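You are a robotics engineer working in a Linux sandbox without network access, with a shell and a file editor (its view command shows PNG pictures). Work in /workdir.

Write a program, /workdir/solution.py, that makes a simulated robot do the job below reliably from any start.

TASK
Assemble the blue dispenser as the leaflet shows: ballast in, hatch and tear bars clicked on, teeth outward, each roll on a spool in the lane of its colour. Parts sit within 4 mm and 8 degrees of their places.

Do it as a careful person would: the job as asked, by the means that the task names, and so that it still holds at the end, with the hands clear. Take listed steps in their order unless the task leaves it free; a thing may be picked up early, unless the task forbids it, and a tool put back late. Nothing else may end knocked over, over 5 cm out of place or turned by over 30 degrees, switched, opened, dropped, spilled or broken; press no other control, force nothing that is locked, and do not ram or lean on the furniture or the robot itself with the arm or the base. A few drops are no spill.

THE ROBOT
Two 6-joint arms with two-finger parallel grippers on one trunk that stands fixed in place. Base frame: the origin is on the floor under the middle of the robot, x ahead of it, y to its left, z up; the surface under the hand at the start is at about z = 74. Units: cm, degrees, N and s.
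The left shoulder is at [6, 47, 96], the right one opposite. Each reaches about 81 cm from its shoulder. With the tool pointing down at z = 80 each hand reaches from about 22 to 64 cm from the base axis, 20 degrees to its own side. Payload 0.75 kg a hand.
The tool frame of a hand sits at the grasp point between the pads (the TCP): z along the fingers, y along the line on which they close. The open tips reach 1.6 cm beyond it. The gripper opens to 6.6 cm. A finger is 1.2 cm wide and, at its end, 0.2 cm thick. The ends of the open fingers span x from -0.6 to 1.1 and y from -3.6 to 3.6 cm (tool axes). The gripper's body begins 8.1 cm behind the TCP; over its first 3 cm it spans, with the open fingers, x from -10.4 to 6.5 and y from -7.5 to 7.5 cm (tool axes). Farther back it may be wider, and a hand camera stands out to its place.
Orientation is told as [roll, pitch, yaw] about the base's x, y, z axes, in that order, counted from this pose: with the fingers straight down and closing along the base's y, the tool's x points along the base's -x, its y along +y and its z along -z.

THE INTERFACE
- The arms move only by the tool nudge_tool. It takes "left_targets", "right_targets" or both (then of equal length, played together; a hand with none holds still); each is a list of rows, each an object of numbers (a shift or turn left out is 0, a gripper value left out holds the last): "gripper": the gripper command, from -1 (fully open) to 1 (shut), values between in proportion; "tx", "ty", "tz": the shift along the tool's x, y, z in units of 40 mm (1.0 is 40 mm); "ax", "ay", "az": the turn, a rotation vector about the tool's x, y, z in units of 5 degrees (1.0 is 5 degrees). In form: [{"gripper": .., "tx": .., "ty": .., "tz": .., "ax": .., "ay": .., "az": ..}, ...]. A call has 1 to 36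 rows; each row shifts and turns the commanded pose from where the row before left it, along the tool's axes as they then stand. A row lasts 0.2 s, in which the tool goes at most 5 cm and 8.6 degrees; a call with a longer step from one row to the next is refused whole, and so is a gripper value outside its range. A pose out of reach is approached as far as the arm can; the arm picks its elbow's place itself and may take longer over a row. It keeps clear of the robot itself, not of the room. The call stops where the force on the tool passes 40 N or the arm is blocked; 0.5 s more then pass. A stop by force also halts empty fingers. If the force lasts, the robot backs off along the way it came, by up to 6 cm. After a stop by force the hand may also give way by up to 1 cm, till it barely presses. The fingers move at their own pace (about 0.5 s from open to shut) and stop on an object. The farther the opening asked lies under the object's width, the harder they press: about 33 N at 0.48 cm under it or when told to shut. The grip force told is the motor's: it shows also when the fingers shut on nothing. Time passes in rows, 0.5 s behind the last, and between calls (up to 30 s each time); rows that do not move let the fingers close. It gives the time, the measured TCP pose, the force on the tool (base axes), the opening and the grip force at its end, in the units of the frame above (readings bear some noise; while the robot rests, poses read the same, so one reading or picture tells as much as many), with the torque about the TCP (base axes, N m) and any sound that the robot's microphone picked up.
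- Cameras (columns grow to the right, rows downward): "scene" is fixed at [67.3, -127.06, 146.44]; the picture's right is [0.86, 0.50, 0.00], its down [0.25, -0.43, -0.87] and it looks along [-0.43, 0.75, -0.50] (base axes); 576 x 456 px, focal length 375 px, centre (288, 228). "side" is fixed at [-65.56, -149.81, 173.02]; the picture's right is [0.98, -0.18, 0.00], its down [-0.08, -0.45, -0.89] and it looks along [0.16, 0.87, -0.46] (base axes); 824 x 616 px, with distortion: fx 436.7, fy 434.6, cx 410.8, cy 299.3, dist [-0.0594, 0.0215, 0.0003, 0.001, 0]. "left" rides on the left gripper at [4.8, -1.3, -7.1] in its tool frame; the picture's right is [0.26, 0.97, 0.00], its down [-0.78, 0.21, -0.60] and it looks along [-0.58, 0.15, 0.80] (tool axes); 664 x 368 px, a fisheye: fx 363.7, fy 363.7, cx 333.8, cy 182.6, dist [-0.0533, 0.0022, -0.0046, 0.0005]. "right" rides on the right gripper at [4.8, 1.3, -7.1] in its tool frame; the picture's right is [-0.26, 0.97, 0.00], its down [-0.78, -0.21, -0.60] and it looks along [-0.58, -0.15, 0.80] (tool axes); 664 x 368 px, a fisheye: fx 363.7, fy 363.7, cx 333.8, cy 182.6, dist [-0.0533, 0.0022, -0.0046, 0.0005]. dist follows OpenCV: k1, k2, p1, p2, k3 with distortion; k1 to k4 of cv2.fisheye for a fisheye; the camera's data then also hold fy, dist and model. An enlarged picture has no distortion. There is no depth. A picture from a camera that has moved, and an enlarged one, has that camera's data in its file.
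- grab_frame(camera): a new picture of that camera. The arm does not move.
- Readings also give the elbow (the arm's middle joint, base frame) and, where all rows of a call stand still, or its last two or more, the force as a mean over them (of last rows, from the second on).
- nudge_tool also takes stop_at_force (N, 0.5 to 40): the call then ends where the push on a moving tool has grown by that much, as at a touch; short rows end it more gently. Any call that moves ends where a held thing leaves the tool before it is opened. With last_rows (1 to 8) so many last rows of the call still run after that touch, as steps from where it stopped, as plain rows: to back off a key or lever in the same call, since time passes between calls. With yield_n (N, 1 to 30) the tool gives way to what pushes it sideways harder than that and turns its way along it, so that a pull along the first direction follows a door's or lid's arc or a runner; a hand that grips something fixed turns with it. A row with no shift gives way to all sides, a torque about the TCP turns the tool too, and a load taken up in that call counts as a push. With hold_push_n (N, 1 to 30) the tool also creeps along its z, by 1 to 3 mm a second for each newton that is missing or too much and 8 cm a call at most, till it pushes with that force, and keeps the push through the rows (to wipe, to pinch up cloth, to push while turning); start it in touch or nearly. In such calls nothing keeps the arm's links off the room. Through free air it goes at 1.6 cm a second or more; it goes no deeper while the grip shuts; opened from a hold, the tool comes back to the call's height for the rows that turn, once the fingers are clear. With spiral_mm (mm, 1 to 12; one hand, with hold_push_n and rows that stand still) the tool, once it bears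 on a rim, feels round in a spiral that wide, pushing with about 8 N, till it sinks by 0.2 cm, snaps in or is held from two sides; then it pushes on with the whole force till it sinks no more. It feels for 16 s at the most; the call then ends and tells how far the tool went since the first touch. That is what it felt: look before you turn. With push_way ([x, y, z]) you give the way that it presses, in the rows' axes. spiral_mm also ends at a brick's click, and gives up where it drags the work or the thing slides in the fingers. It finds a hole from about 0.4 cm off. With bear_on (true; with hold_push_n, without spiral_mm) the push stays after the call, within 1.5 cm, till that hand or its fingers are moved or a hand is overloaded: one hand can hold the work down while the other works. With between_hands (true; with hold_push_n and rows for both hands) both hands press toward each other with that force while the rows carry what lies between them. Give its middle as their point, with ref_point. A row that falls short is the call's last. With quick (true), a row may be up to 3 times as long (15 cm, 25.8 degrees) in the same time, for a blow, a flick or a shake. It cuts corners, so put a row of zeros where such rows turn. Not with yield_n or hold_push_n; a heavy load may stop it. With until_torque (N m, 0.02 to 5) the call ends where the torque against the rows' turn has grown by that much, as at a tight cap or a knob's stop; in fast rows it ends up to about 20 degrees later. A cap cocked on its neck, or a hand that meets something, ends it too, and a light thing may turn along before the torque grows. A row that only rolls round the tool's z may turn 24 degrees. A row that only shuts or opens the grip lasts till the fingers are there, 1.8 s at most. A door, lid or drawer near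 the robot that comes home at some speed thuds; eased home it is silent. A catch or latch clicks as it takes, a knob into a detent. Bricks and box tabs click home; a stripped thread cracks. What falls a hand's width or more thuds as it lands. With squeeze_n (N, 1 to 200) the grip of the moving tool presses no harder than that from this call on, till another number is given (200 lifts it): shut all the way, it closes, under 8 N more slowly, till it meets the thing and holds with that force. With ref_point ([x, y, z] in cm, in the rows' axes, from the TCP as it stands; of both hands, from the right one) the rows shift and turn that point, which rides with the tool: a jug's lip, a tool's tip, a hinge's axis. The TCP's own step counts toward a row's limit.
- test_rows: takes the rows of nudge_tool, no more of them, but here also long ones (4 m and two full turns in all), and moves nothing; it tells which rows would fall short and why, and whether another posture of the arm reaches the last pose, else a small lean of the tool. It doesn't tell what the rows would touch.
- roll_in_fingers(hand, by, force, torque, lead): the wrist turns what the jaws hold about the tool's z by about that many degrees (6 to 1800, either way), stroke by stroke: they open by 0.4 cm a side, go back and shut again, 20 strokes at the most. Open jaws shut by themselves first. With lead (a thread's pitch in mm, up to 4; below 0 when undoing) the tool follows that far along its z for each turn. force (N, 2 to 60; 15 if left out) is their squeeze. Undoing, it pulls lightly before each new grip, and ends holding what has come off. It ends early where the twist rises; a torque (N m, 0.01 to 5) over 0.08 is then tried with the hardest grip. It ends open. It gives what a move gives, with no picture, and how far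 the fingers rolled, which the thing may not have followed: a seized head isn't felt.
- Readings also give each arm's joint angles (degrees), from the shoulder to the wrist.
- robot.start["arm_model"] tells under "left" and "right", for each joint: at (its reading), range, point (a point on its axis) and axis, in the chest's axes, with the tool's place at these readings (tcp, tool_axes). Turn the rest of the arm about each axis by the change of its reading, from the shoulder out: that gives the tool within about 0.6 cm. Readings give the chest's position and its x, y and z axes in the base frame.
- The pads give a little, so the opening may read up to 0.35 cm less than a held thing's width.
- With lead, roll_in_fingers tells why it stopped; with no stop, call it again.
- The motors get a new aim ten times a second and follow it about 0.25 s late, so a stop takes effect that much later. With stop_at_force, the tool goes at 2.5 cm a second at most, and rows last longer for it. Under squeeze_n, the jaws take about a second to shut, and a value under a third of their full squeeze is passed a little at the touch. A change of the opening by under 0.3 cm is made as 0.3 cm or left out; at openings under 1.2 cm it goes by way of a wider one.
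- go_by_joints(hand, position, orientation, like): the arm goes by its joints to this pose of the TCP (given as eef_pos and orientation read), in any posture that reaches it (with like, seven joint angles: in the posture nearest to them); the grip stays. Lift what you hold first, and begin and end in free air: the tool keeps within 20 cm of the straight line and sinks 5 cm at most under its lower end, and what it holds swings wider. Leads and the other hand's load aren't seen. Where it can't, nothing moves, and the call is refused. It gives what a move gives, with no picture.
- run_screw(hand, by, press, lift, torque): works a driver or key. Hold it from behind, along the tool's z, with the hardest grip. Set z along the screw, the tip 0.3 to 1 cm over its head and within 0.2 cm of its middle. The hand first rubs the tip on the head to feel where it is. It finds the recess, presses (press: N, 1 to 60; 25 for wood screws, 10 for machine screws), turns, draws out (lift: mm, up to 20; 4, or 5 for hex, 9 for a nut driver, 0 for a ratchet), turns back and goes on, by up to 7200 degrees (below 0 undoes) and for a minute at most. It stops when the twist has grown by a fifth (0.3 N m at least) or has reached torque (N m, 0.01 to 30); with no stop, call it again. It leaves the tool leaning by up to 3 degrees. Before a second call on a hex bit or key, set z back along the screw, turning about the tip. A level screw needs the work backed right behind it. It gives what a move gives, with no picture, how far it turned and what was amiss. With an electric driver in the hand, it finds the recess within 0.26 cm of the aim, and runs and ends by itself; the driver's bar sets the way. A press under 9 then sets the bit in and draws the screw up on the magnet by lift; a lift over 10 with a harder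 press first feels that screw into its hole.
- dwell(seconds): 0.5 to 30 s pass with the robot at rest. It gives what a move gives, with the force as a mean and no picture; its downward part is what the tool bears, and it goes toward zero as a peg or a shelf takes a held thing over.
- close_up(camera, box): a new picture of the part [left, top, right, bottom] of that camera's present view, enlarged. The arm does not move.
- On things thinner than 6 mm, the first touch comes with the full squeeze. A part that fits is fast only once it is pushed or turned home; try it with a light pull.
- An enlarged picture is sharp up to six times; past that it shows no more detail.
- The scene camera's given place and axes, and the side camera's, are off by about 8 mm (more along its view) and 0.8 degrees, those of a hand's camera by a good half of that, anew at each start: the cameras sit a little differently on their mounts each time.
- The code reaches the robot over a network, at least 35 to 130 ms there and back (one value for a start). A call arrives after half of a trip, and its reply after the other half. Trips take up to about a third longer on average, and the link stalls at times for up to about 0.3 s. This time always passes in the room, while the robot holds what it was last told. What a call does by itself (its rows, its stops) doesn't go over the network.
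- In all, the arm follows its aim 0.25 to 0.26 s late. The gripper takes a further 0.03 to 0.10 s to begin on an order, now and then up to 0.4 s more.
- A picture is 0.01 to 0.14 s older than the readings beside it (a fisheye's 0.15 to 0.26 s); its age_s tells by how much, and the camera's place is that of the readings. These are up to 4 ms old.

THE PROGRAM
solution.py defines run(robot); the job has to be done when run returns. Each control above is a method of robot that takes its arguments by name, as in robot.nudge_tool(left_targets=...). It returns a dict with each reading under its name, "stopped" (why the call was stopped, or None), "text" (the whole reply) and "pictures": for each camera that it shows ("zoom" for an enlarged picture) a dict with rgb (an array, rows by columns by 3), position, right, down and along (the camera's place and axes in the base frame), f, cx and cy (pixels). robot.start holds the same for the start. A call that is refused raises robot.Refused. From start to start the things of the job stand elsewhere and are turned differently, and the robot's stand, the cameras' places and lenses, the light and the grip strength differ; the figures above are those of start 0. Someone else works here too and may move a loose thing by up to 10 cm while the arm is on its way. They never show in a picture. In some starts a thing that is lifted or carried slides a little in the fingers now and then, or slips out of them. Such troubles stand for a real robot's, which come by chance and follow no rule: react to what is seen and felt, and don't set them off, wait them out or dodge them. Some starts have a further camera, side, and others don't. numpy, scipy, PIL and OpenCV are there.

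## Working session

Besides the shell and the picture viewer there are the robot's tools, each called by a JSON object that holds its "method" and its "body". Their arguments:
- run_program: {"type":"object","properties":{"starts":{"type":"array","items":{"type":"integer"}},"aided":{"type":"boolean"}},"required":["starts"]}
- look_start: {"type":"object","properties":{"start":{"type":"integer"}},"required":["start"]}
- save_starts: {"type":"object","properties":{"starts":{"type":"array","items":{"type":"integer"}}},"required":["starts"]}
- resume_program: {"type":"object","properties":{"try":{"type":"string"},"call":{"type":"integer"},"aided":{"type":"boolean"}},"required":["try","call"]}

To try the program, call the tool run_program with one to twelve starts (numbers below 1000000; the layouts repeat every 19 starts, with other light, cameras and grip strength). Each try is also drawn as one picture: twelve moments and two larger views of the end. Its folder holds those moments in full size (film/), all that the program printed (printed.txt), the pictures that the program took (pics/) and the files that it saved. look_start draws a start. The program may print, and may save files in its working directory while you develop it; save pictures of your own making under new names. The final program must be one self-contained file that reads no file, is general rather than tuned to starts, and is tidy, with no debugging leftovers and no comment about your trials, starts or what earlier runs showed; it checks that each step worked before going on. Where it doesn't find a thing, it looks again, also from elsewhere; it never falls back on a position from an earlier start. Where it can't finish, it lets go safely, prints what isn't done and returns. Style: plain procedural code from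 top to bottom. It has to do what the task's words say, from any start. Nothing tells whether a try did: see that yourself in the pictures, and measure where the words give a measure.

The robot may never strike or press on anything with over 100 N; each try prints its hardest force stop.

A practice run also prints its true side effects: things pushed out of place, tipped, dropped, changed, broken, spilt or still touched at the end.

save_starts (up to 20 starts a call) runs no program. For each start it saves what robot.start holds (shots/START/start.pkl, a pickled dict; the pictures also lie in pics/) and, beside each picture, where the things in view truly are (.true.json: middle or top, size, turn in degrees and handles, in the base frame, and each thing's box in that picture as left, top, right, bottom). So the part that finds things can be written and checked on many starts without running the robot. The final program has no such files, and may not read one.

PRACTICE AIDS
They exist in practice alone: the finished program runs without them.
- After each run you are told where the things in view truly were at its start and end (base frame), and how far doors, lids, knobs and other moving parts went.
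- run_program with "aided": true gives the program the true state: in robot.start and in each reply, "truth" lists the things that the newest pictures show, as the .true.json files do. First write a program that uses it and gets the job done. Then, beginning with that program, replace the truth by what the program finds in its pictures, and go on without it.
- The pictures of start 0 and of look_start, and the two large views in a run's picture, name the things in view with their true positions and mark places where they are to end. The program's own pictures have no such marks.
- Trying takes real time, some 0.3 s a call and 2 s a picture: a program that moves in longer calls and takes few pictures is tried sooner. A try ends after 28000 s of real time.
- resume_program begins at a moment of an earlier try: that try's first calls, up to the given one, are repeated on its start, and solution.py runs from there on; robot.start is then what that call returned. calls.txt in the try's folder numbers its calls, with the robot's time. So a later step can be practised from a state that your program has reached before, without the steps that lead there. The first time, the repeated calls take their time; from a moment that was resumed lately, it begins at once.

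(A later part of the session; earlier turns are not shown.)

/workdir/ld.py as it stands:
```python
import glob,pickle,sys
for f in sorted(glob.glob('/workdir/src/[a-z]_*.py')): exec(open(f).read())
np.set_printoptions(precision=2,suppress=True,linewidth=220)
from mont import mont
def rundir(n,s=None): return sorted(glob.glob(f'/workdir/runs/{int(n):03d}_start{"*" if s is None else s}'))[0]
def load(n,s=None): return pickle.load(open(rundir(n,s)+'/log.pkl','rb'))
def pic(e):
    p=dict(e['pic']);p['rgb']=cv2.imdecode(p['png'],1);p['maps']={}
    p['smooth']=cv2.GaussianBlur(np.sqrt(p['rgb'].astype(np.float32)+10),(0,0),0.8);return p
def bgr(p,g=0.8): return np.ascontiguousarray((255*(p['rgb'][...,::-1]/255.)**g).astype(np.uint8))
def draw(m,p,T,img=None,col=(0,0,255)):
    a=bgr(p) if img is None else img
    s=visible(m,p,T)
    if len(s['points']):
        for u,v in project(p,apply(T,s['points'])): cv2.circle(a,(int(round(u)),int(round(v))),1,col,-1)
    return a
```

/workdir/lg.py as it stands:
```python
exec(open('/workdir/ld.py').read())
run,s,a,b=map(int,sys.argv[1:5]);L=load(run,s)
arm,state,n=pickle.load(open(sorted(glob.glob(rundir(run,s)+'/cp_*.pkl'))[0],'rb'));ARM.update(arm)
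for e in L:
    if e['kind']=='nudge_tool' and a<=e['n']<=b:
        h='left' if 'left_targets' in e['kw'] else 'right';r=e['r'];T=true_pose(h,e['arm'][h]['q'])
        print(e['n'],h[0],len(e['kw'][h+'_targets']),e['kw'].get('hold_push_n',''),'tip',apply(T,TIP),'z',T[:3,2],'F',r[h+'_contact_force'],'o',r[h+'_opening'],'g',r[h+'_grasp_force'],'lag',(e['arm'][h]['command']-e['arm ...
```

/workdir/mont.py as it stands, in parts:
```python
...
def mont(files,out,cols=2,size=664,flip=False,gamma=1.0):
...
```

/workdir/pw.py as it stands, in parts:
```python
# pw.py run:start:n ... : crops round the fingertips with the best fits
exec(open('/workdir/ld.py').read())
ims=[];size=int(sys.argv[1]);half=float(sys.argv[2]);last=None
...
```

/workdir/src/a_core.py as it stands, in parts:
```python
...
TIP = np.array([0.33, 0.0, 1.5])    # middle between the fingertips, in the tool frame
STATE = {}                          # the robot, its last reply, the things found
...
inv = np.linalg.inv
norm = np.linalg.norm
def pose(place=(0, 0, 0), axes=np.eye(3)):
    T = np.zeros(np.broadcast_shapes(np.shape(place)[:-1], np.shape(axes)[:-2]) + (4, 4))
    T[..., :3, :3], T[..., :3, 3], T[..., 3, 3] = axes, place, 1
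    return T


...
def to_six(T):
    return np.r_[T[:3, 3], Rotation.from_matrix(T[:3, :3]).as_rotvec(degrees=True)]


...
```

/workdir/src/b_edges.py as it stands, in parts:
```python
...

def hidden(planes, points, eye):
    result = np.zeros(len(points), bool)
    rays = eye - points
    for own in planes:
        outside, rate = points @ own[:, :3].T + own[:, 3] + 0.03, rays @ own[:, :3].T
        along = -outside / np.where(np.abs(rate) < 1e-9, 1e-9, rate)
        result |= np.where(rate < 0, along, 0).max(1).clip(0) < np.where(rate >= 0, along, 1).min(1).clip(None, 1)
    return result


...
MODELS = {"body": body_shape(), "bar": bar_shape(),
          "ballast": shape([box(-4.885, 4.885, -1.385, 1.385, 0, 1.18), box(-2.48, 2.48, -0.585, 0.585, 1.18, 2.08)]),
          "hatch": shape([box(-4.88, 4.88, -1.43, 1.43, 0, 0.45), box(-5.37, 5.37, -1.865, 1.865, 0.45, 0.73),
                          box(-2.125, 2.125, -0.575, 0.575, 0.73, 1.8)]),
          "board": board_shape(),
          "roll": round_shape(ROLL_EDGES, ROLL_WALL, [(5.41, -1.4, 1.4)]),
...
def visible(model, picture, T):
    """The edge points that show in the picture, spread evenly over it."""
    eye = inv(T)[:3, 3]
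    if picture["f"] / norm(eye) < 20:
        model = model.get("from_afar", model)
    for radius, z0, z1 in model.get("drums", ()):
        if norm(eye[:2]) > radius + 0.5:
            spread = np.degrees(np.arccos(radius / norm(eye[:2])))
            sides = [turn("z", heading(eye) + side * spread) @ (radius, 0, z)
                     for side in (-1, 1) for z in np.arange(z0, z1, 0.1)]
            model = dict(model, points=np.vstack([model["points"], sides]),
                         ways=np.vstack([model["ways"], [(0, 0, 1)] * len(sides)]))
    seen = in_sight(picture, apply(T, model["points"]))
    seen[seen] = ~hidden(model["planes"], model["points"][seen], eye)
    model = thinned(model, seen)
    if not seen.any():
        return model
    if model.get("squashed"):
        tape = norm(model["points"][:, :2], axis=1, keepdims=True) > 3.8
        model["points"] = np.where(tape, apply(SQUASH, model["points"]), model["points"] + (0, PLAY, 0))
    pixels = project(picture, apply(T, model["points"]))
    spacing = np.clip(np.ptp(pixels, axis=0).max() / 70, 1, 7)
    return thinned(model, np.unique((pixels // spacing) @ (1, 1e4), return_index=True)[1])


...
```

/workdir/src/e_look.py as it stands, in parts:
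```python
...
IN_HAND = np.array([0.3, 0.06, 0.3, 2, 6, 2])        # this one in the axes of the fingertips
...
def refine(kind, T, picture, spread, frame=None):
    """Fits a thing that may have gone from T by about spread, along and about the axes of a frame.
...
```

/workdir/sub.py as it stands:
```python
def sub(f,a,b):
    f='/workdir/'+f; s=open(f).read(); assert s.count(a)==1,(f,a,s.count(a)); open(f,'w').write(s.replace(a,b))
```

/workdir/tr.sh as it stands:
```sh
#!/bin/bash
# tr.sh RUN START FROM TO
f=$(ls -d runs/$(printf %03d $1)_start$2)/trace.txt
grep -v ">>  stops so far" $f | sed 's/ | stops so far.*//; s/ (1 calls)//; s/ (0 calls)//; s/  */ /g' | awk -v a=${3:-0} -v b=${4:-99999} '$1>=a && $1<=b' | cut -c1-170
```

```bash
cd /workdir && ./tr.sh 25 17 122 230 | grep -v "settle\|CHECK\|fit " | cut -c1-200 | head -40; ./tr.sh 25 10 108 121 | cut -c1-130 | grep -v "fit "; cat src/f_survey.py
```

```text
 122 see_seat [ 0.41 -0.09 0.1 ] ang 1.0
 122 ===== fit_hatch real 622 clock 272.9
 122 plan (inf None None None)
 122 make_room hatch . 1.00
 122 plan (81.97 (6.95 left w4.2/t39! 0) put down [68. 15. 74.])
 122 plan (3.92 (1.67 left w1.6/t36 2) place 0)
 122 take spool (1.67 left w1.6/t36 2)
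 132 seize 1.43 (7 calls)
 134 plan (-6.80 (0 left w1.6/t36 None) place 0)
 134 put_down spool [72. 29. 76.2]
 138 press 3/10 [45.38 -4.42 0.88] ang 1.0 F [-2.1, 0.5, 7.7]
 139 press 1/6 [45.37 -4.41 0.87] ang 1.0 F [0.7, 0.4, 5.6]
 139 let_go spool 1.60
 141 plan (82.34 (7.10 left w4.2/t41! 0) put down [68. 15. 74.])
 141 take hatch (7.10 left w4.2/t41! 0)
 150 seize 4.37 (7 calls)
 152 plan (71.75 (0 left w4.2/t40! None) put down [68. 15. 74.])
 152 put_down hatch [68. 15. 74.]
 156 press 3/10 [31.17 -6.23 -1.39] ang 24.3 F [-20.3, 12.5, 7.8]
 157 press 1/6 [31.17 -6.24 -1.39] ang 24.3 F [-22.0, 12.7, 6.2]
 157 let_go hatch 1.60
 159 plan (82.04 (7.23 left w4.2/t38! 0) put down [68. 15. 74.])
 159 take hatch (7.23 left w4.2/t38! 0)
 161 plan (80.51 (6.10 left w4.2/t40! 0) put down [68. 15. 74.])
 161 take hatch (6.10 left w4.2/t40! 0)
 170 seize 4.40 (7 calls)
 172 plan (72.22 (0 left w4.2/t33! None) put down [58. 5. 74.])
 172 put_down hatch [58. 5. 74.]
 176 press 3/10 [17.72 -1. -1.41] ang 20.8 F [-15.9, 9.5, 8.6]
 177 press 1/6 [17.71 -1.03 -1.41] ang 20.8 F [-18.0, 12.0, 6.5]
 177 let_go hatch 1.60
 179 plan (78.26 (4.14 left w4.2/t30! 1) put down [54. 5. 74.])
 179 take hatch (4.14 left w4.2/t30! 1)
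 186 seize 4.28 (5 calls)
 188 plan (71.93 (0 left w4.2/t32! None) put down [54. 5. 74.])
 188 put_down hatch [54. 5. 74.]
 192 press 3/10 [16.02 2.61 -1.01] ang 129.2 F [-15.6, 12.0, 7.3]
 193 press 1/6 [16.02 2.62 -1.02] ang 129.2 F [-14.7, 11.0, 6.2]
 193 let_go hatch 1.60
 195 plan (77.15 (3.34 left w4.2/t26! 0) put down [52. 5. 74.])
 111 settle 0.08 (4 calls)
 112 see_seat [ 0.04 -0.03 1.23] ang 0.4
 114 wiggle [0.04 0.13 0.4 ] ang 0.5
 115 >> stopped in row 10 (right hand): the force on the tool passed its limit at 40 N (the readings are from after the stop); the
 115 wiggle [0.11 0.13 0.36] ang 0.4
 115 dip -0.05: [0.11 0.13 0.36] ang 0.4 (3 calls)
 116 press 4/6 [0.13 0.14 0.33] ang 0.4 F [4.0, 7.0, 11.9]
 116 before 
 117 >> heard: snap
 117 bear_down 20 [0.15 0.06 0.23] ang 3.7 F [8.9, 7.9, 20.4] 
 118 bear_down 6 [0.15 0.1 0.22] ang 2.5 F [-15.0, -16.5, 11.6] 
 118 let_go hatch 1.00
 120 confirm right hatch body [ 0. -5.4 3.3] 0.40
 121 see_seat [-0.04 -0.09 -0.2 ] ang 1.9
 121 CHECKPOINT
 121 ===== fit_bar real 631 clock 273.9
 121 plan (1.32 (0.58 right w3.4/t14 0) place 0)
 121 take bar (0.58 right w3.4/t14 0)


# ---------------------------------------------------------------- finding things on the table

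FINE, LEVELS, FIELD = 0.2, np.arange(0, 4.6, 0.5), np.array([330, 500])
WANTED = {"roll": 3, "spool": 3, "board": 1, "hatch": 1, "ballast": 1, "bar": 3}
RESTS = {"roll": [pose((0, 0, 1.5))], "spool": [pose((0, 0, 2.2)), pose((0, 0, 2.7))], "board": [pose()],
         "hatch": [pose()], "ballast": [pose()], "bar": [pose()]}


def take_survey(places, distance=40):
    pictures = []
    for hand in HANDS[::-1]:
        for x, y in places:
            if (y > 0) == (hand == "left") and go_and_see(hand, (x, y, TABLE), distance):
                pictures.append(wide_view(hand))
    return pictures


def whole_table():
    rows = [[(x, known("body")[0]["T"][1, 3] + y) for x in (34, 51, 68)] for y in (32, 15, -4, -22, -40)]
    return [place for i, row in enumerate(rows) for place in row[::(-1) ** i]]


def bare_table(pictures):
    """For each cell, the share of the pictures that show the table's own warm colour there."""
    near = norm(PLAN - known("body")[0]["T"][:2, 3], axis=2) < 32
    votes, views = np.zeros(GRID), np.zeros(GRID)
    for hand in {picture["hand"] for picture in pictures}:
        plans = [on_plan(picture, np.log(picture["rgb"] + np.float32(8)), TABLE) for picture in pictures if picture["hand"] == hand]
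        sample = np.vstack([colours[shown & near] for colours, shown in plans])
        usual = ARM[hand].setdefault("table", np.median(sample[sample[:, 0] - sample[:, 2] > 0.05], axis=0))
        for colours, shown in plans:
            red, green, blue = np.moveaxis(colours, 2, 0)
            least = np.where((usual[0] > np.log(235)) & (red > np.log(260)), 0.03, 0.6 * (usual[0] - usual[2]))
            votes += shown * ((red - blue > least) & (np.abs(2 * green - red - blue) < 0.35) & (red > usual[0] - 0.55))
            views += shown
    return votes / np.maximum(views, 1)


def map_clutter(bare):
    """Takes what is neither bare table nor a known thing for a heap that rises from its rim."""
    table = widened(~widened(bare < 0.3, 2), 2)
    within = np.maximum.accumulate(table, axis=0) & np.maximum.accumulate(table[:, ::-1], axis=1)[:, ::-1]
    things = np.any([footprint(outline(thing)) for thing in standing()], axis=0)
    odd = ndimage.binary_opening(bare < np.select([widened(things, 1.5), widened(things, 7)], [0, 0.3], 0.65))
    behind = np.maximum.accumulate(~widened(~(odd & within), 2.5), axis=0)
    unknown = odd & (within | behind) & (PLAN[..., 0] > 33) | (PLAN[..., 0] > 88)
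    heap = ndimage.distance_transform_edt(~widened(~widened(unknown, 2.5), 2.5)) * CELL
    STATE["clutter"] = TABLE + np.where(PLAN[..., 0] < 18.5, 9.5, np.minimum(2.5 * (heap > 0) + 1.5 * heap, 27))
    patches = ndimage.label(ndimage.binary_opening(bare > 0.8, iterations=2) | widened(things, 2))[0]
    top = ndimage.binary_fill_holes(patches == patches[tuple(cells(known("body")[0]["T"][:3, 3]))])
    STATE["tabletop"] |= ~widened(~top, 2.5) | footprint(np.vstack([outline(thing) for thing in standing()]))


def edge_volume(pictures, corner):
    """Edges that the pictures agree on, at each height over the table; an edge's angle is twice its normal's."""
    coarse = corner + FINE * (np.moveaxis(np.indices(FIELD // 5), 0, -1) * 5 + 2)
    edges, views = np.zeros((len(LEVELS), *FIELD), np.complex64), np.zeros((len(LEVELS), *FIELD), np.float32)
    for picture, (i, level) in itertools.product(pictures, enumerate(LEVELS)):
        points = apply(inv(picture["camera"]), np.c_[coarse.reshape(-1, 2), np.full(coarse[..., 0].size, TABLE + level)])
        shown = ndimage.binary_erosion(in_sight(picture, points).reshape(FIELD // 5)).repeat(5, 0).repeat(5, 1)
        at = cv2.resize(project(picture, points).astype(np.float32).reshape(coarse.shape), None, fx=5, fy=5)
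        image = cv2.remap(picture["smooth"], at, None, cv2.INTER_LINEAR)
        slope = np.sum(np.square(cv2.Sobel(image, cv2.CV_32F, 0, 1) + 1j * cv2.Sobel(image, cv2.CV_32F, 1, 0)), axis=2)
        edges[i] += shown * slope / (np.abs(slope) + 12)
        views[i] += shown
    return ndimage.gaussian_filter(edges / np.maximum(views, 2), (0, 0.8, 0.8))


def likely_places(kind, edges, corner, count, bonus):
    """The poses at which a kind of thing best fits the edges, each with its score."""
    model = MODELS[kind].get("from_afar", MODELS[kind])
    step = 360 if kind in ROUND else min(40 / norm(model["points"], axis=1).max(), 15)
    padded = np.pad(edges, ((0, 0), (80, 80), (80, 80)))
    in_hole = np.zeros(FIELD + 160)
    for spool in known("spool", "reel") if kind == "board" else ():
        cv2.circle(in_hole, np.round((spool["T"][:2, 3] - corner) / FINE + 80).astype(int)[::-1].tolist(), 2, 0.1, -1)
    poses, best, which = [], np.zeros(FIELD), np.zeros(FIELD, int)
    for rest in RESTS[kind]:
        seen = thinned(model, ~hidden(model["planes"], model["points"], apply(inv(rest), (0, 0, 60))))
        seen = thinned(seen, np.random.default_rng(0).permutation(len(seen["points"]))[:120])
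        for yaw in np.arange(0, 360 if kind == "bar" else 180, step):
            T = flat(0, 0, yaw, 0) @ rest
            points, ways = apply(T, seen["points"]), seen["ways"] @ T[:3, :3].T
            spots = np.round(points[:, [2, 0, 1]] / (0.5, FINE, FINE) + (0, 80, 80)).astype(int).clip(0, (len(LEVELS) - 1, 160, 160))
            normals = (-np.square(ways[:, 0] - 1j * ways[:, 1]) / len(ways)).astype(np.complex64)
            score = sum(padded[i, u:u + FIELD[0], v:v + FIELD[1]] * normal for (i, u, v), normal in zip(spots, normals)).real + bonus
            for u, v in np.round(np.outer(HOLES, T[:2, 1]) / FINE + 80).astype(int):
                score += in_hole[u:u + FIELD[0], v:v + FIELD[1]]
            best, which = np.maximum(best, score), np.where(score > best, len(poses), which)
            poses.append(T)
    peaks = np.argwhere((best == ndimage.maximum_filter(best, 15)) & (best > 0.1))
    peaks = peaks[np.argsort(-best[tuple(peaks.T)])[:count]]
    return [(best[tuple(peak)], flat(*(corner + FINE * peak), 0) @ poses[which[tuple(peak)]]) for peak in peaks]


def best_views(thing, pictures):
    """The pictures that show most of a thing, the nearest first."""
    shares = [in_sight(picture, apply(inv(picture["camera"]), outline(thing))).mean() for picture in pictures]
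    ranks = [norm(picture["camera"][:3, 3] - thing["T"][:3, 3]) - 100 * share for picture, share in zip(pictures, shares)]
    return [pictures[i] for i in np.argsort(ranks)[:3] if shares[i] >= 0.5]


def colour_at(points, pictures):
    """Red and blue against green at points of the room."""
    samples = []
    for picture in pictures:
        local = apply(inv(picture["camera"]), points)
        pixels = project(picture, local)[in_sight(picture, local)].round().astype(int)
        samples.append(np.log(picture["rgb"][pixels[:, 1], pixels[:, 0]] + 8.0))
    red, green, blue = np.median(np.vstack(samples), axis=0)
    return np.array([red - green, blue - green])


def read_lane_colours(pictures):
    body = known("body")[0]
    pictures = [screened(picture, [body]) for picture in pictures]
    STATE["lane colours"] = [colour_at(apply(body["T"], [(x + along, -2.82, 3.85) for along in np.linspace(-1, 1, 9)]), pictures)
                             for x in LANES]


def recognise(pictures, bare):
    """Adds the things that the job needs and that are not known yet, as far as the pictures show them."""
    corner = np.array([18, known("body")[0]["T"][1, 3] - 54])
    edges = edge_volume(pictures, corner)
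    field = tuple(np.moveaxis(cells(corner + FINE * np.moveaxis(np.indices(FIELD), 0, -1)), -1, 0))
    for kind, count in WANTED.items():
        count -= len(known(kind, "reel") if kind in ROUND else known(kind))
        if count == 0:
            continue
        others = [thing for thing in standing() if thing["kind"] != "board" and not (kind == "spool" and thing["kind"] == "roll")]
        taken = widened(np.any([footprint(outline(thing)) for thing in others], axis=0), 0.5)
        blank = taken if kind in ROUND else taken | widened(~widened(bare > 0.3, 3.5), 4)
        islands = (ndimage.gaussian_filter(bare, 4) - ndimage.gaussian_filter(bare, 1)) * ~blank * (kind == "bar") / 3
        views = [screened(picture, others) for picture in pictures]
        found = []
        for score, T in likely_places(kind, edges * ~blank[field], corner, count + 3, islands[field]):
            thing = dict(kind=kind, T=T)
            fits = [refine(kind, T, picture, ON_TOP) for picture in best_views(thing, views)]
            if fits:
                move(thing, best_fit(fits)[1])
                own = footprint(outline(thing))
                ring = widened(own, 2) & ~widened(own, 1) & ~taken
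                apart = 0.5 if kind in ("roll", "board") else (np.sum(bare[ring] > 0.3) + 1) / (ring.sum() + 2) - np.mean(bare[own] > 0.3)
                found.append((score + np.mean([quality for quality, _ in fits]) + apart / 2, len(found), thing))
        for score, _, thing in sorted(found, reverse=True):
            if count and score > (1.0 if kind == "board" else 1.15) and all(norm(thing["T"][:2, 3] - other["T"][:2, 3]) > 2.5 for other in known(kind)):
                if kind == "roll":
                    thing["colour"] = colour_at(apply(thing["T"], circle(4.75, 1.5)), best_views(thing, views))
                STATE["things"].append(thing)
                count -= 1


def holes():
    return [board["T"] @ pose((0, y, 2.7)) for board in known("board") for y in HOLES]


def in_hole(spool):
    return any(norm(hole[:2, 3] - spool["T"][:2, 3]) < 1.5 for hole in holes())


def take_stock(pictures):
    """Brings the list of things and the map of the table up to date."""
    if "lane colours" not in STATE:
        read_lane_colours(pictures)
    for thing in standing():
        if thing["kind"] != "body" and "seat" not in thing:
            fits = [refine(thing["kind"], thing["T"], among_others(picture, thing), ON_TOP)[0] for picture in best_views(thing, pictures)]
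            if max(fits, default=1) < SURE:
                forget(thing)
    bare = bare_table(pictures)
    recognise(pictures, bare)
    map_clutter(bare)
    for spool in known("spool"):
        spool["T"][2, 3] = TABLE + (2.7 if in_hole(spool) else 2.2)
```

```bash
cd /workdir; for a in "10 336 348" "11 340 351" "16 362 373" "16 531 541" "15 502 518"; do set -- $a; echo "== $1"; ./tr.sh 25 $1 $2 $3 | grep -v "settle\|plan\|line_up\|enter" | cut -c1-110; done; python3 lg.py 25 11 342 348 | cut -c1-150;  python3 lg.py 25 16 533 539 | cut -c1-150
```

```text
== 10
 340 fit reel q=0.71 [ 0.01 -0.03 -0. 0.55 -0.11 1.28]
 340 fit body q=0.81 [-0. -0.04 0.05 0.07 0.02 0.01]
 340 see_seat [-0.05 0.04 8.33] ang 0.1
 342 wiggle [ 0.32 -0.15 6.72] ang 0.8
 342 dip 6.60: [ 0.32 -0.15 6.72] ang 0.8 (2 calls)
 343 press 2/28 [ 0.32 -0.14 6.71] ang 0.8 F [3.7, 0.7, 4.5]
 345 fit reel q=0.66 [ 0.25 -0.05 -0.34 0.24 6.24 1.67]
 348 fit reel q=0.71 [ 0.03 -0.03 -0.05 0.5 0.57 1.75]
 348 fit body q=0.86 [ 0.02 0.03 0. -0.04 0.01 2.34]
 348 see_seat [ 0.28 0.24 10.93] ang 2.8
== 11
 343 fit reel q=0.77 [-0. 0.04 -0. -0.99 -0.06 -0.2 ]
 343 fit body q=0.76 [-0.03 -0.02 0.1 -0.2 0.05 -0.07]
 343 see_seat [ 0.01 -0. 8.25] ang 0.0
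 345 wiggle [0.17 0.06 6.8 ] ang 0.6
 345 dip 6.60: [0.17 0.06 6.8 ] ang 0.6 (2 calls)
 346 press 2/28 [0.08 0.08 6.77] ang 0.3 F [2.6, 4.3, 8.8]
 348 fit reel q=0.85 [ 0. -0.05 -0.32 3.82 -0.06 -0.18]
 350 fit reel q=0.81 [ 0.06 -0.08 0.01 3.68 1.21 0.19]
 350 fit body q=0.84 [ 0.01 -0.03 -0.01 -0.01 0.12 -0.01]
 350 see_seat [0.07 0.02 9.48] ang 0.4
== 16
 365 fit reel q=0.71 [-0.02 0.05 0. -0.39 -0.57 -0.37]
 365 fit body q=0.89 [-0.01 0.04 -0.01 -0.04 0.07 0.01]
 365 see_seat [-0.02 -0.05 8.41] ang 0.8
 367 wiggle [-0.27 -0.01 7.06] ang 0.9
 368 wiggle [-0.25 0.04 6.79] ang 0.8
 368 dip 6.60: [-0.25 0.04 6.79] ang 0.8 (3 calls)
 369 press 2/28 [-0.25 0.04 6.79] ang 0.9 F [1.5, 4.7, 5.7]
 371 fit reel q=0.96 [ 0.27 -0.01 -0.27 2.58 6.15 0.66]
 373 fit reel q=0.94 [ 0. -0.02 0. 2.63 -0.07 0.5 ]
 373 fit body q=0.85 [ 0.02 -0.07 0.02 -0.16 0.28 -0.28]
 373 see_seat [-0.35 -0.26 10.11] ang 0.8
== 16
 534 fit reel q=0.70 [ 0.02 0.07 -0. -0.26 -0.21 -0.93]
 534 fit body q=0.82 [-0.01 -0.02 0.03 -0.21 0.03 -0.21]
 534 see_seat [0.02 0.04 8.06] ang 0.4
 536 wiggle [-0.11 0.17 7.18] ang 1.5
 537 wiggle [-0.04 0.16 7.14] ang 1.3
 537 dip 6.60: [-0.04 0.16 7.14] ang 1.3 (3 calls)
 538 press 2/29 [0.1 0.1 7.14] ang 1.0 F [-5.4, -3.1, 8.5]
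 540 fit reel q=0.90 [ 0.02 -0.03 -0.11 3.69 0.47 0.21]
== 15
 502 fit reel q=0.86 [ 0. -0. -0. 0.18 0.03 0.18]
 502 fit body q=0.86 [-0.01 -0.02 0.04 -0.1 -0.42 0.07]
 502 see_seat [-0.04 -0.04 8.21] ang 0.1
 503 dip 6.60: [0.04 0.07 6.63] ang 0.2
 504 press 2/27 [ 0.04 -0.03 4.54] ang 0.3 F [2.4, 1.9, 4.5]
 505 press 1/8 [ 0.07 -0.03 4.31] ang 0.3 F [2.3, 1.8, 4.4]
 510 dip 2.20: [ 0.08 -0.01 2.22] ang 0.2
 511 press 4/14 [-0.03 0.01 0.47] ang 0.1 F [2.9, 0.5, 4.9]
 512 press 5/9 [-0.04 -0.02 0.47] ang 0.1 F [4.0, 3.9, 8.3]
 513 press 6/9 [-0.04 -0.02 0.47] ang 0.1 F [3.8, 3.3, 9.2]
 514 press 8/9 [-0.04 -0.03 0.46] ang 0.1 F [3.5, 3.7, 10.8]
 516 fit reel q=0.75 [-0.13 -0.02 0.6 0.48 -1.89 -0.18]
 518 fit reel q=0.72 [ 0. -0.01 -0.01 0.44 0.06 -0.2 ]
 518 fit body q=0.88 [-0.03 -0.05 0.06 -0.1 -0.24 -0.01]
 518 see_seat [-0.17 -0.07 10.14] ang 0.6
342 r 6  tip [38.13 -5.9  92.7 ] z [-0.01 -0.02 -1.  ] F [1.9, 2.0, 4.4] o 2.91 g 31.5 lag [ 0.1  0.4  0.4  0.2 -0.3 -0.3]
344 r 8  tip [38.19 -5.62 91.43] z [ 0.   -0.01 -1.  ] F [7.9, 9.6, 14.4] o 2.94 g 32.2 lag [ 0.   0.7  0.6  0.1 -0.  -0.3]
345 r 19  tip [38.07 -5.77 91.24] z [-0.   -0.01 -1.  ] F [-3.0, -3.3, 5.8] o 2.91 g 31.9 lag [ 0.1  0.8  0.1 -0.   0.1 -0. ]
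346 r 28 2 tip [38.05 -5.83 91.22] z [-0.01 -0.02 -1.  ] F [2.6, 4.3, 8.8] o 2.91 g 31.6 lag [ 0.   0.6  0.4  0.2 -0.4 -0.1]
347 r 5  tip [37.91 -5.97 93.72] z [-0.02 -0.03 -1.  ] F [-1.0, 0.2, -5.4] o 2.91 g 31.7 lag [-0.  -2.2 -0.9 -0.   0.5 -0.1]
533 r 6  tip [ 44.96 -10.46  92.43] z [-0.01  0.   -1.  ] F [12.6, 12.3, -1.5] o 2.92 g 32.9 lag [ 0.1 -2.   1.2 -0.5 -1.  -0. ]
535 r 7  tip [ 45.11 -10.37  91.54] z [-0.    0.01 -1.  ] F [10.8, 10.3, 14.8] o 2.95 g 33.0 lag [ 0.2  0.8  1.4 -0.6 -0.9 -0. ]
536 r 19  tip [ 45.07 -10.41  91.56] z [ 0.    0.02 -1.  ] F [7.2, 5.7, 10.7] o 2.97 g 33.3 lag [ 0.3  1.4  0.5 -0.7 -0.2  0.2]
537 r 19  tip [ 45.05 -10.48  91.52] z [-0.    0.01 -1.  ] F [10.4, 9.6, 16.4] o 2.97 g 33.0 lag [ 0.3  1.2  0.7 -0.8 -0.5  0.2]
538 r 29 2 tip [ 44.98 -10.59  91.52] z [-0.01  0.01 -1.  ] F [-5.4, -3.1, 8.5] o 2.97 g 33.1 lag [ 0.3  1.3  0.6 -0.7 -0.8  0.2]
539 r 5  tip [ 45.03 -10.63  94.61] z [-0.01  0.   -1.  ] F [-12.7, -10.4, -8.0] o 2.97 g 33.3 lag [-0.  -2.4  1.1  0.2 -0.9 -0.3]
```

```bash
cd /workdir && cat > t9.py <<'E'
exec(open('/workdir/ld.py').read())
STATE['random']=np.random.default_rng(0)
ims=[]
for w in sys.argv[1:]:
    s,n=map(int,w.split(':'));L=load(25,s)
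    e=next(e for e in L if e['kind']=='pic' and e['n']==n);P=pic(e);tips=e['tool']@pose(TIP)
    T=next(T for k,T in e['fits'] if k=='reel');T0=next(T for k,T,q in e['priors'] if k=='reel')
    im=draw(MODELS['reel'],P,inv(P['camera'])@T,bgr(P,.8),(0,255,0))
    for kind in ('reel','roll'):
        q,T2=refine(kind,T0,P,np.array([.3,.2,.3,4,6,4]),tips);print(w,kind,'%.2f'%q,to_six(inv(tips)@T2@inv(T0)@tips))
    cv2.putText(im,w,(4,24),0,.8,(0,255,255),2);ims.append(im)
mont(ims,'v/a.png',3,600)
E
python3 t9.py 10:340 11:343 11:350 16:365 16:534 16:540
```

```text
10:340 reel 0.68 [ 0.   -0.03  0.    0.6   0.04  1.05]
10:340 roll 0.78 [ 0.   -0.04 -0.    0.53  0.06  1.37]
11:343 reel 0.76 [-0.    0.04 -0.01 -1.03 -0.01 -0.27]
11:343 roll 0.85 [-0.    0.04 -0.   -1.03 -0.03 -0.27]
11:350 reel 0.93 [ 0.04 -0.11  0.03  4.41  0.96  0.14]
11:350 roll 0.98 [ 0.04 -0.11  0.03  4.62  0.92  0.16]
16:365 reel 0.71 [-0.02  0.05 -0.   -0.39 -0.5  -0.44]
16:365 roll 0.71 [ 0.    0.08 -0.   -0.2  -0.01 -1.18]
16:534 reel 0.67 [ 0.    0.07  0.   -0.23 -0.01 -1.07]
16:534 roll 0.70 [ 0.    0.08  0.   -0.23 -0.02 -1.14]
16:540 reel 0.92 [ 0.02 -0.03 -0.11  3.8   0.46  0.24]
16:540 roll 0.97 [ 0.02 -0.03 -0.11  3.78  0.52  0.24]
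```

View /workdir/v/a.png

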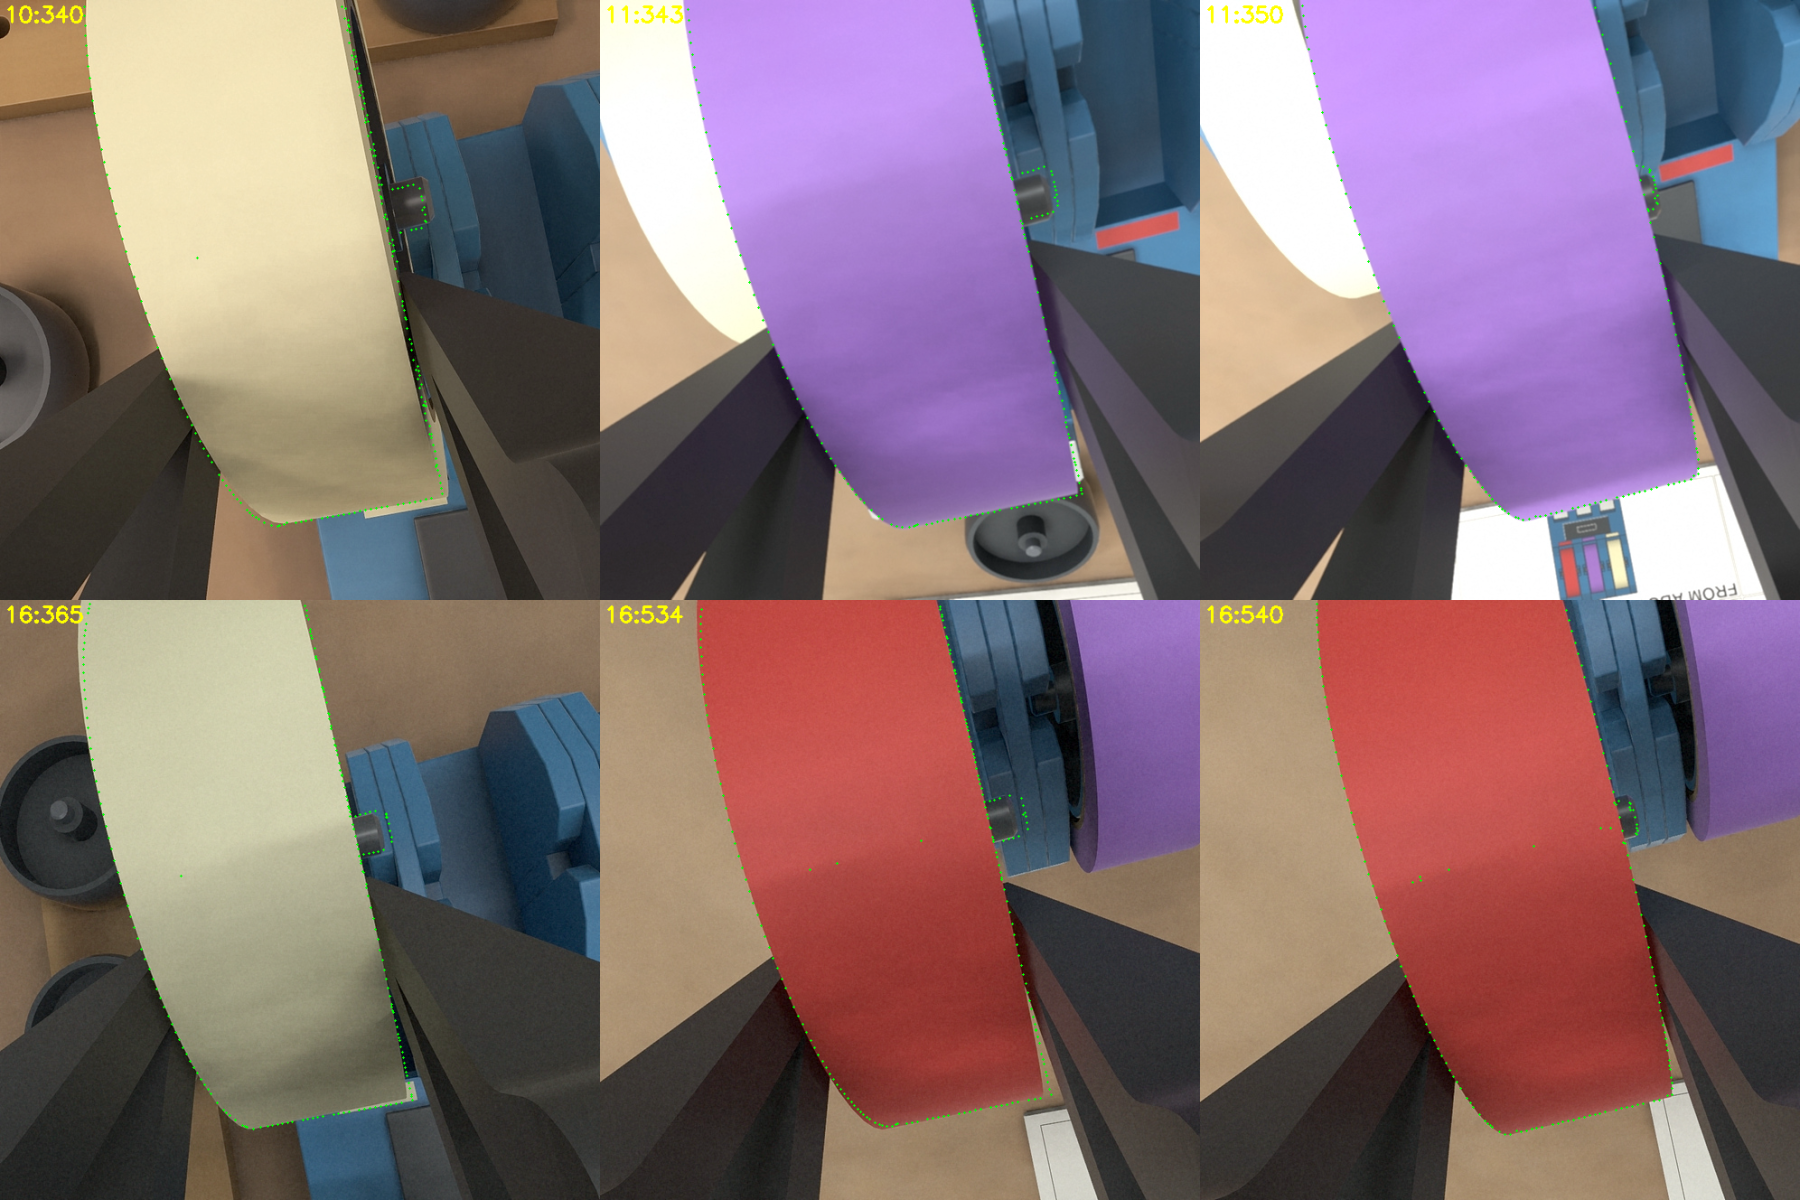

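```bash
cd /workdir && python3 - <<'E'
from sub import sub
sub('src/b_edges.py','''def hidden(planes, points, eye):
    result = np.zeros(len(points), bool)
    rays = eye - points
    for own in planes:
        outside, rate = points @ own[:, :3].T + own[:, 3] + 0.03, rays @ own[:, :3].T
''','''def hidden(planes, points, eye, grazing=0.0):
    """Which points have a solid before them, or within that angle (in radians) of their line of sight."""
    result = np.zeros(len(points), bool)
    rays = eye - points
    cones = grazing * norm(rays, axis=1, keepdims=True)
    for own in planes:
        outside, rate = points @ own[:, :3].T + own[:, 3] + 0.03, rays @ own[:, :3].T - cones
''')
sub('src/b_edges.py','''~hidden(model["planes"], model["points"][seen], eye)''','''~hidden(model["planes"], model["points"][seen], eye, GRAZING[0])''')
E
cat > t9.py <<'E'
exec(open('/workdir/ld.py').read())
STATE['random']=np.random.default_rng(0);GRAZING=[0];R={}
for s in sys.argv[2:]:
    L=load(25,s);last=-99
    for e in L:
        if e['kind']=='pic' and e['tag']=='line_up '+sys.argv[1] and e['n']>last+12:
            last=e['n'];P=pic(e);tips=e['tool']@pose(TIP);T0=e['priors'][0][1];out=''
            for g in (0,.04,.07):
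                GRAZING[0]=g;q,T=refine(sys.argv[1],T0,P,IN_HAND,tips);six=to_six(inv(tips)@T@inv(T0)@tips);R.setdefault(g,[]).append(q);out+=' | %.2f %s'%(q,six[[1,3,4,5]].round(2))
            print(s,e['n'],out)
print({g:(np.mean(q),np.min(q)) for g,q in R.items()})
E
(python3 t9.py reel 10 11 15 > e1.txt & python3 t9.py reel 16 18 7 > e2.txt; wait); cat e1.txt e2.txt | sed 's/  */ /g'
```

```text
10 335 | 0.67 [-0.03 0.61 -0.05 1.01] | 0.82 [-0. -1.59 -0.59 0.13] | 0.90 [-0.03 -0.81 -0.76 0.17]
10 348 | 0.86 [ 0. -1.64 -0.89 0.17] | 0.83 [ 0. -1.88 -0.97 0.21] | 0.87 [-0.04 -0.92 -1.2 0.27]
10 363 | 0.66 [-0.02 0.56 0.08 1.72] | 0.87 [ 0.01 -1.92 -1.5 0.28] | 0.90 [-0.03 -0.96 -1.72 0.3 ]
10 386 | 0.90 [ 0.02 -0.37 -0.03 -0.04] | 0.88 [ 0.02 -0.41 -0.03 -0.04] | 0.91 [ 0.05 -0.11 0.89 0.27]
10 405 | 0.91 [ 0.02 -0.36 0.01 -0.02] | 0.90 [ 0.02 -0.44 0.03 -0.03] | 0.89 [ 0.02 -0.48 0.04 -0.03]
10 467 | 0.86 [-0.02 -0.48 -0.28 -0.12] | 0.91 [-0.02 0.12 -0.17 -0.12] | 0.94 [-0.03 0.18 -0.18 -0.1 ]
10 485 | 0.80 [-0.02 0.68 0.13 0.16] | 0.88 [-0.03 0.17 -0.1 0.25] | 0.93 [-0.03 0.25 -0.11 0.28]
10 598 | 0.97 [ 0.03 -0.22 -0.1 -0.5 ] | 0.99 [ 0.03 -0.26 -0.15 -0.52] | 0.99 [ 0.03 -0.24 -0.05 -0.51]
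11 270 | 0.86 [-0.02 0.57 -0.12 0.41] | 0.91 [-0.02 0.58 -0.12 0.41] | 0.93 [-0.02 0.64 -0.13 0.42]
11 337 | 0.78 [ 0.03 -0.92 -0.04 -0.07] | 0.88 [-0. 0.19 -0.24 -0.03] | 0.92 [-0. 0.24 -0.24 -0.03]
11 350 | 0.79 [-0.07 3.46 1. -0.04] | 0.98 [-0.1 4.23 1. 0.11] | 0.98 [-0.1 4.23 1. 0.11]
11 367 | 0.75 [-0.07 3.65 0.02 -0.3 ] | 0.95 [-0.1 4.5 0.07 0.05] | 0.97 [-0.1 4.51 0.06 0.05]
11 551 | 0.89 [ 0. -0.95 0.16 0. ] | 0.94 [-0. -0.84 0.13 0.05] | 0.92 [-0.02 -0.29 0. 0.25]
15 282 | 0.92 [-0.02 0.44 0.03 -0.18] | 0.93 [-0. -0.02 0.17 -0.22] | 0.98 [-0. -0.03 0.19 -0.23]
15 295 | 0.93 [-0.02 0.37 -0.04 0. ] | 0.98 [-0. -0.15 0.09 -0.08] | 0.97 [-0. -0.15 0.07 -0.07]
15 358 | 0.89 [-0.01 0.37 0.1 0.11] | 0.92 [-0.02 0.64 0.06 0.1 ] | 0.97 [-0.02 0.63 0.06 0.1 ]
15 498 | 0.85 [ 0.01 -0.52 0.1 0.21] | 0.84 [ 0.02 -0.61 0.13 0.1 ] | 0.89 [ 0.02 -0.62 0.14 0.09]
15 518 | 0.72 [-0.01 0.44 0.07 -0.19] | 0.77 [-0.02 0.84 0.01 -0.01] | 0.79 [-0.02 0.75 0.01 -0.04]
15 533 | 0.75 [-0.01 0.44 0.19 -0.17] | 0.80 [-0.03 0.9 0.06 0.13] | 0.83 [-0.02 0.21 0.02 -0.08]
{0: (np.float32(0.8292597), np.float32(0.6552239)), 0.04: (np.float32(0.89377975), np.float32(0.7685181)), 0.07: (np.float32(0.9203804), np.float32(0.789394))}
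16 356 | 0.73 [ 0.07 -0.26 -0.35 -1.01] | 0.90 [-0.02 1.46 -0.5 0.15] | 0.94 [-0.02 1.63 -0.53 0.21]
16 373 | 0.94 [-0.02 2.63 -0.07 0.5 ] | 0.97 [-0.02 2.63 -0.08 0.5 ] | 0.99 [-0.02 2.68 -0.1 0.51]
16 453 | 0.70 [ 0.04 -0.24 -0.1 -0.54] | 0.96 [-0.04 1.58 -0.38 0.2 ] | 0.93 [-0.02 1.03 -0.32 0.03]
16 528 | 0.70 [ 0.07 -0.26 -0.25 -0.98] | 0.92 [-0.03 1.9 -0.49 0.1 ] | 0.96 [-0.03 1.94 -0.5 0.12]
16 542 | 0.78 [ 0.01 2.53 0.56 -0.07] | 1.00 [-0.03 3.71 -0.06 0.18] | 1.00 [-0.03 3.71 -0.11 0.18]
18 361 | 0.86 [0.03 0.13 0.28 0.03] | 0.88 [ 0.04 -0.03 0.25 0. ] | 0.88 [ 0.04 -0.03 0.26 -0. ]
18 433 | 0.89 [-0.01 0.56 0.09 -0.23] | 0.89 [-0.01 0.55 0.07 -0.21] | 0.94 [-0.02 0.9 -0.03 -0.02]
18 512 | 0.83 [-0.02 1.54 0.17 0.05] | 0.88 [-0.02 1.54 0.17 0.04] | 0.95 [-0.03 1.84 0.13 0.12]
18 525 | 0.85 [-0.02 1.53 0.01 0.04] | 0.89 [-0.02 1.53 0.01 0.04] | 0.95 [-0.03 1.75 -0.02 0.1 ]
7 366 | 0.81 [ 0.05 -0.29 -0.05 0.1 ] | 0.90 [0.03 0.23 0.04 0.27] | 0.92 [0.04 0.02 0. 0.17]
7 445 | 0.88 [ 0.06 -1.35 -0.03 -0.02] | 0.92 [ 0.06 -1.36 -0.03 -0.03] | 0.93 [ 0.06 -1.41 -0.05 -0.03]
{0: (np.float32(0.8154202), np.float32(0.69760984)), 0.04: (np.float32(0.91963655), np.float32(0.8776978)), 0.07: (np.float32(0.94373554), np.float32(0.88232815))}
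```

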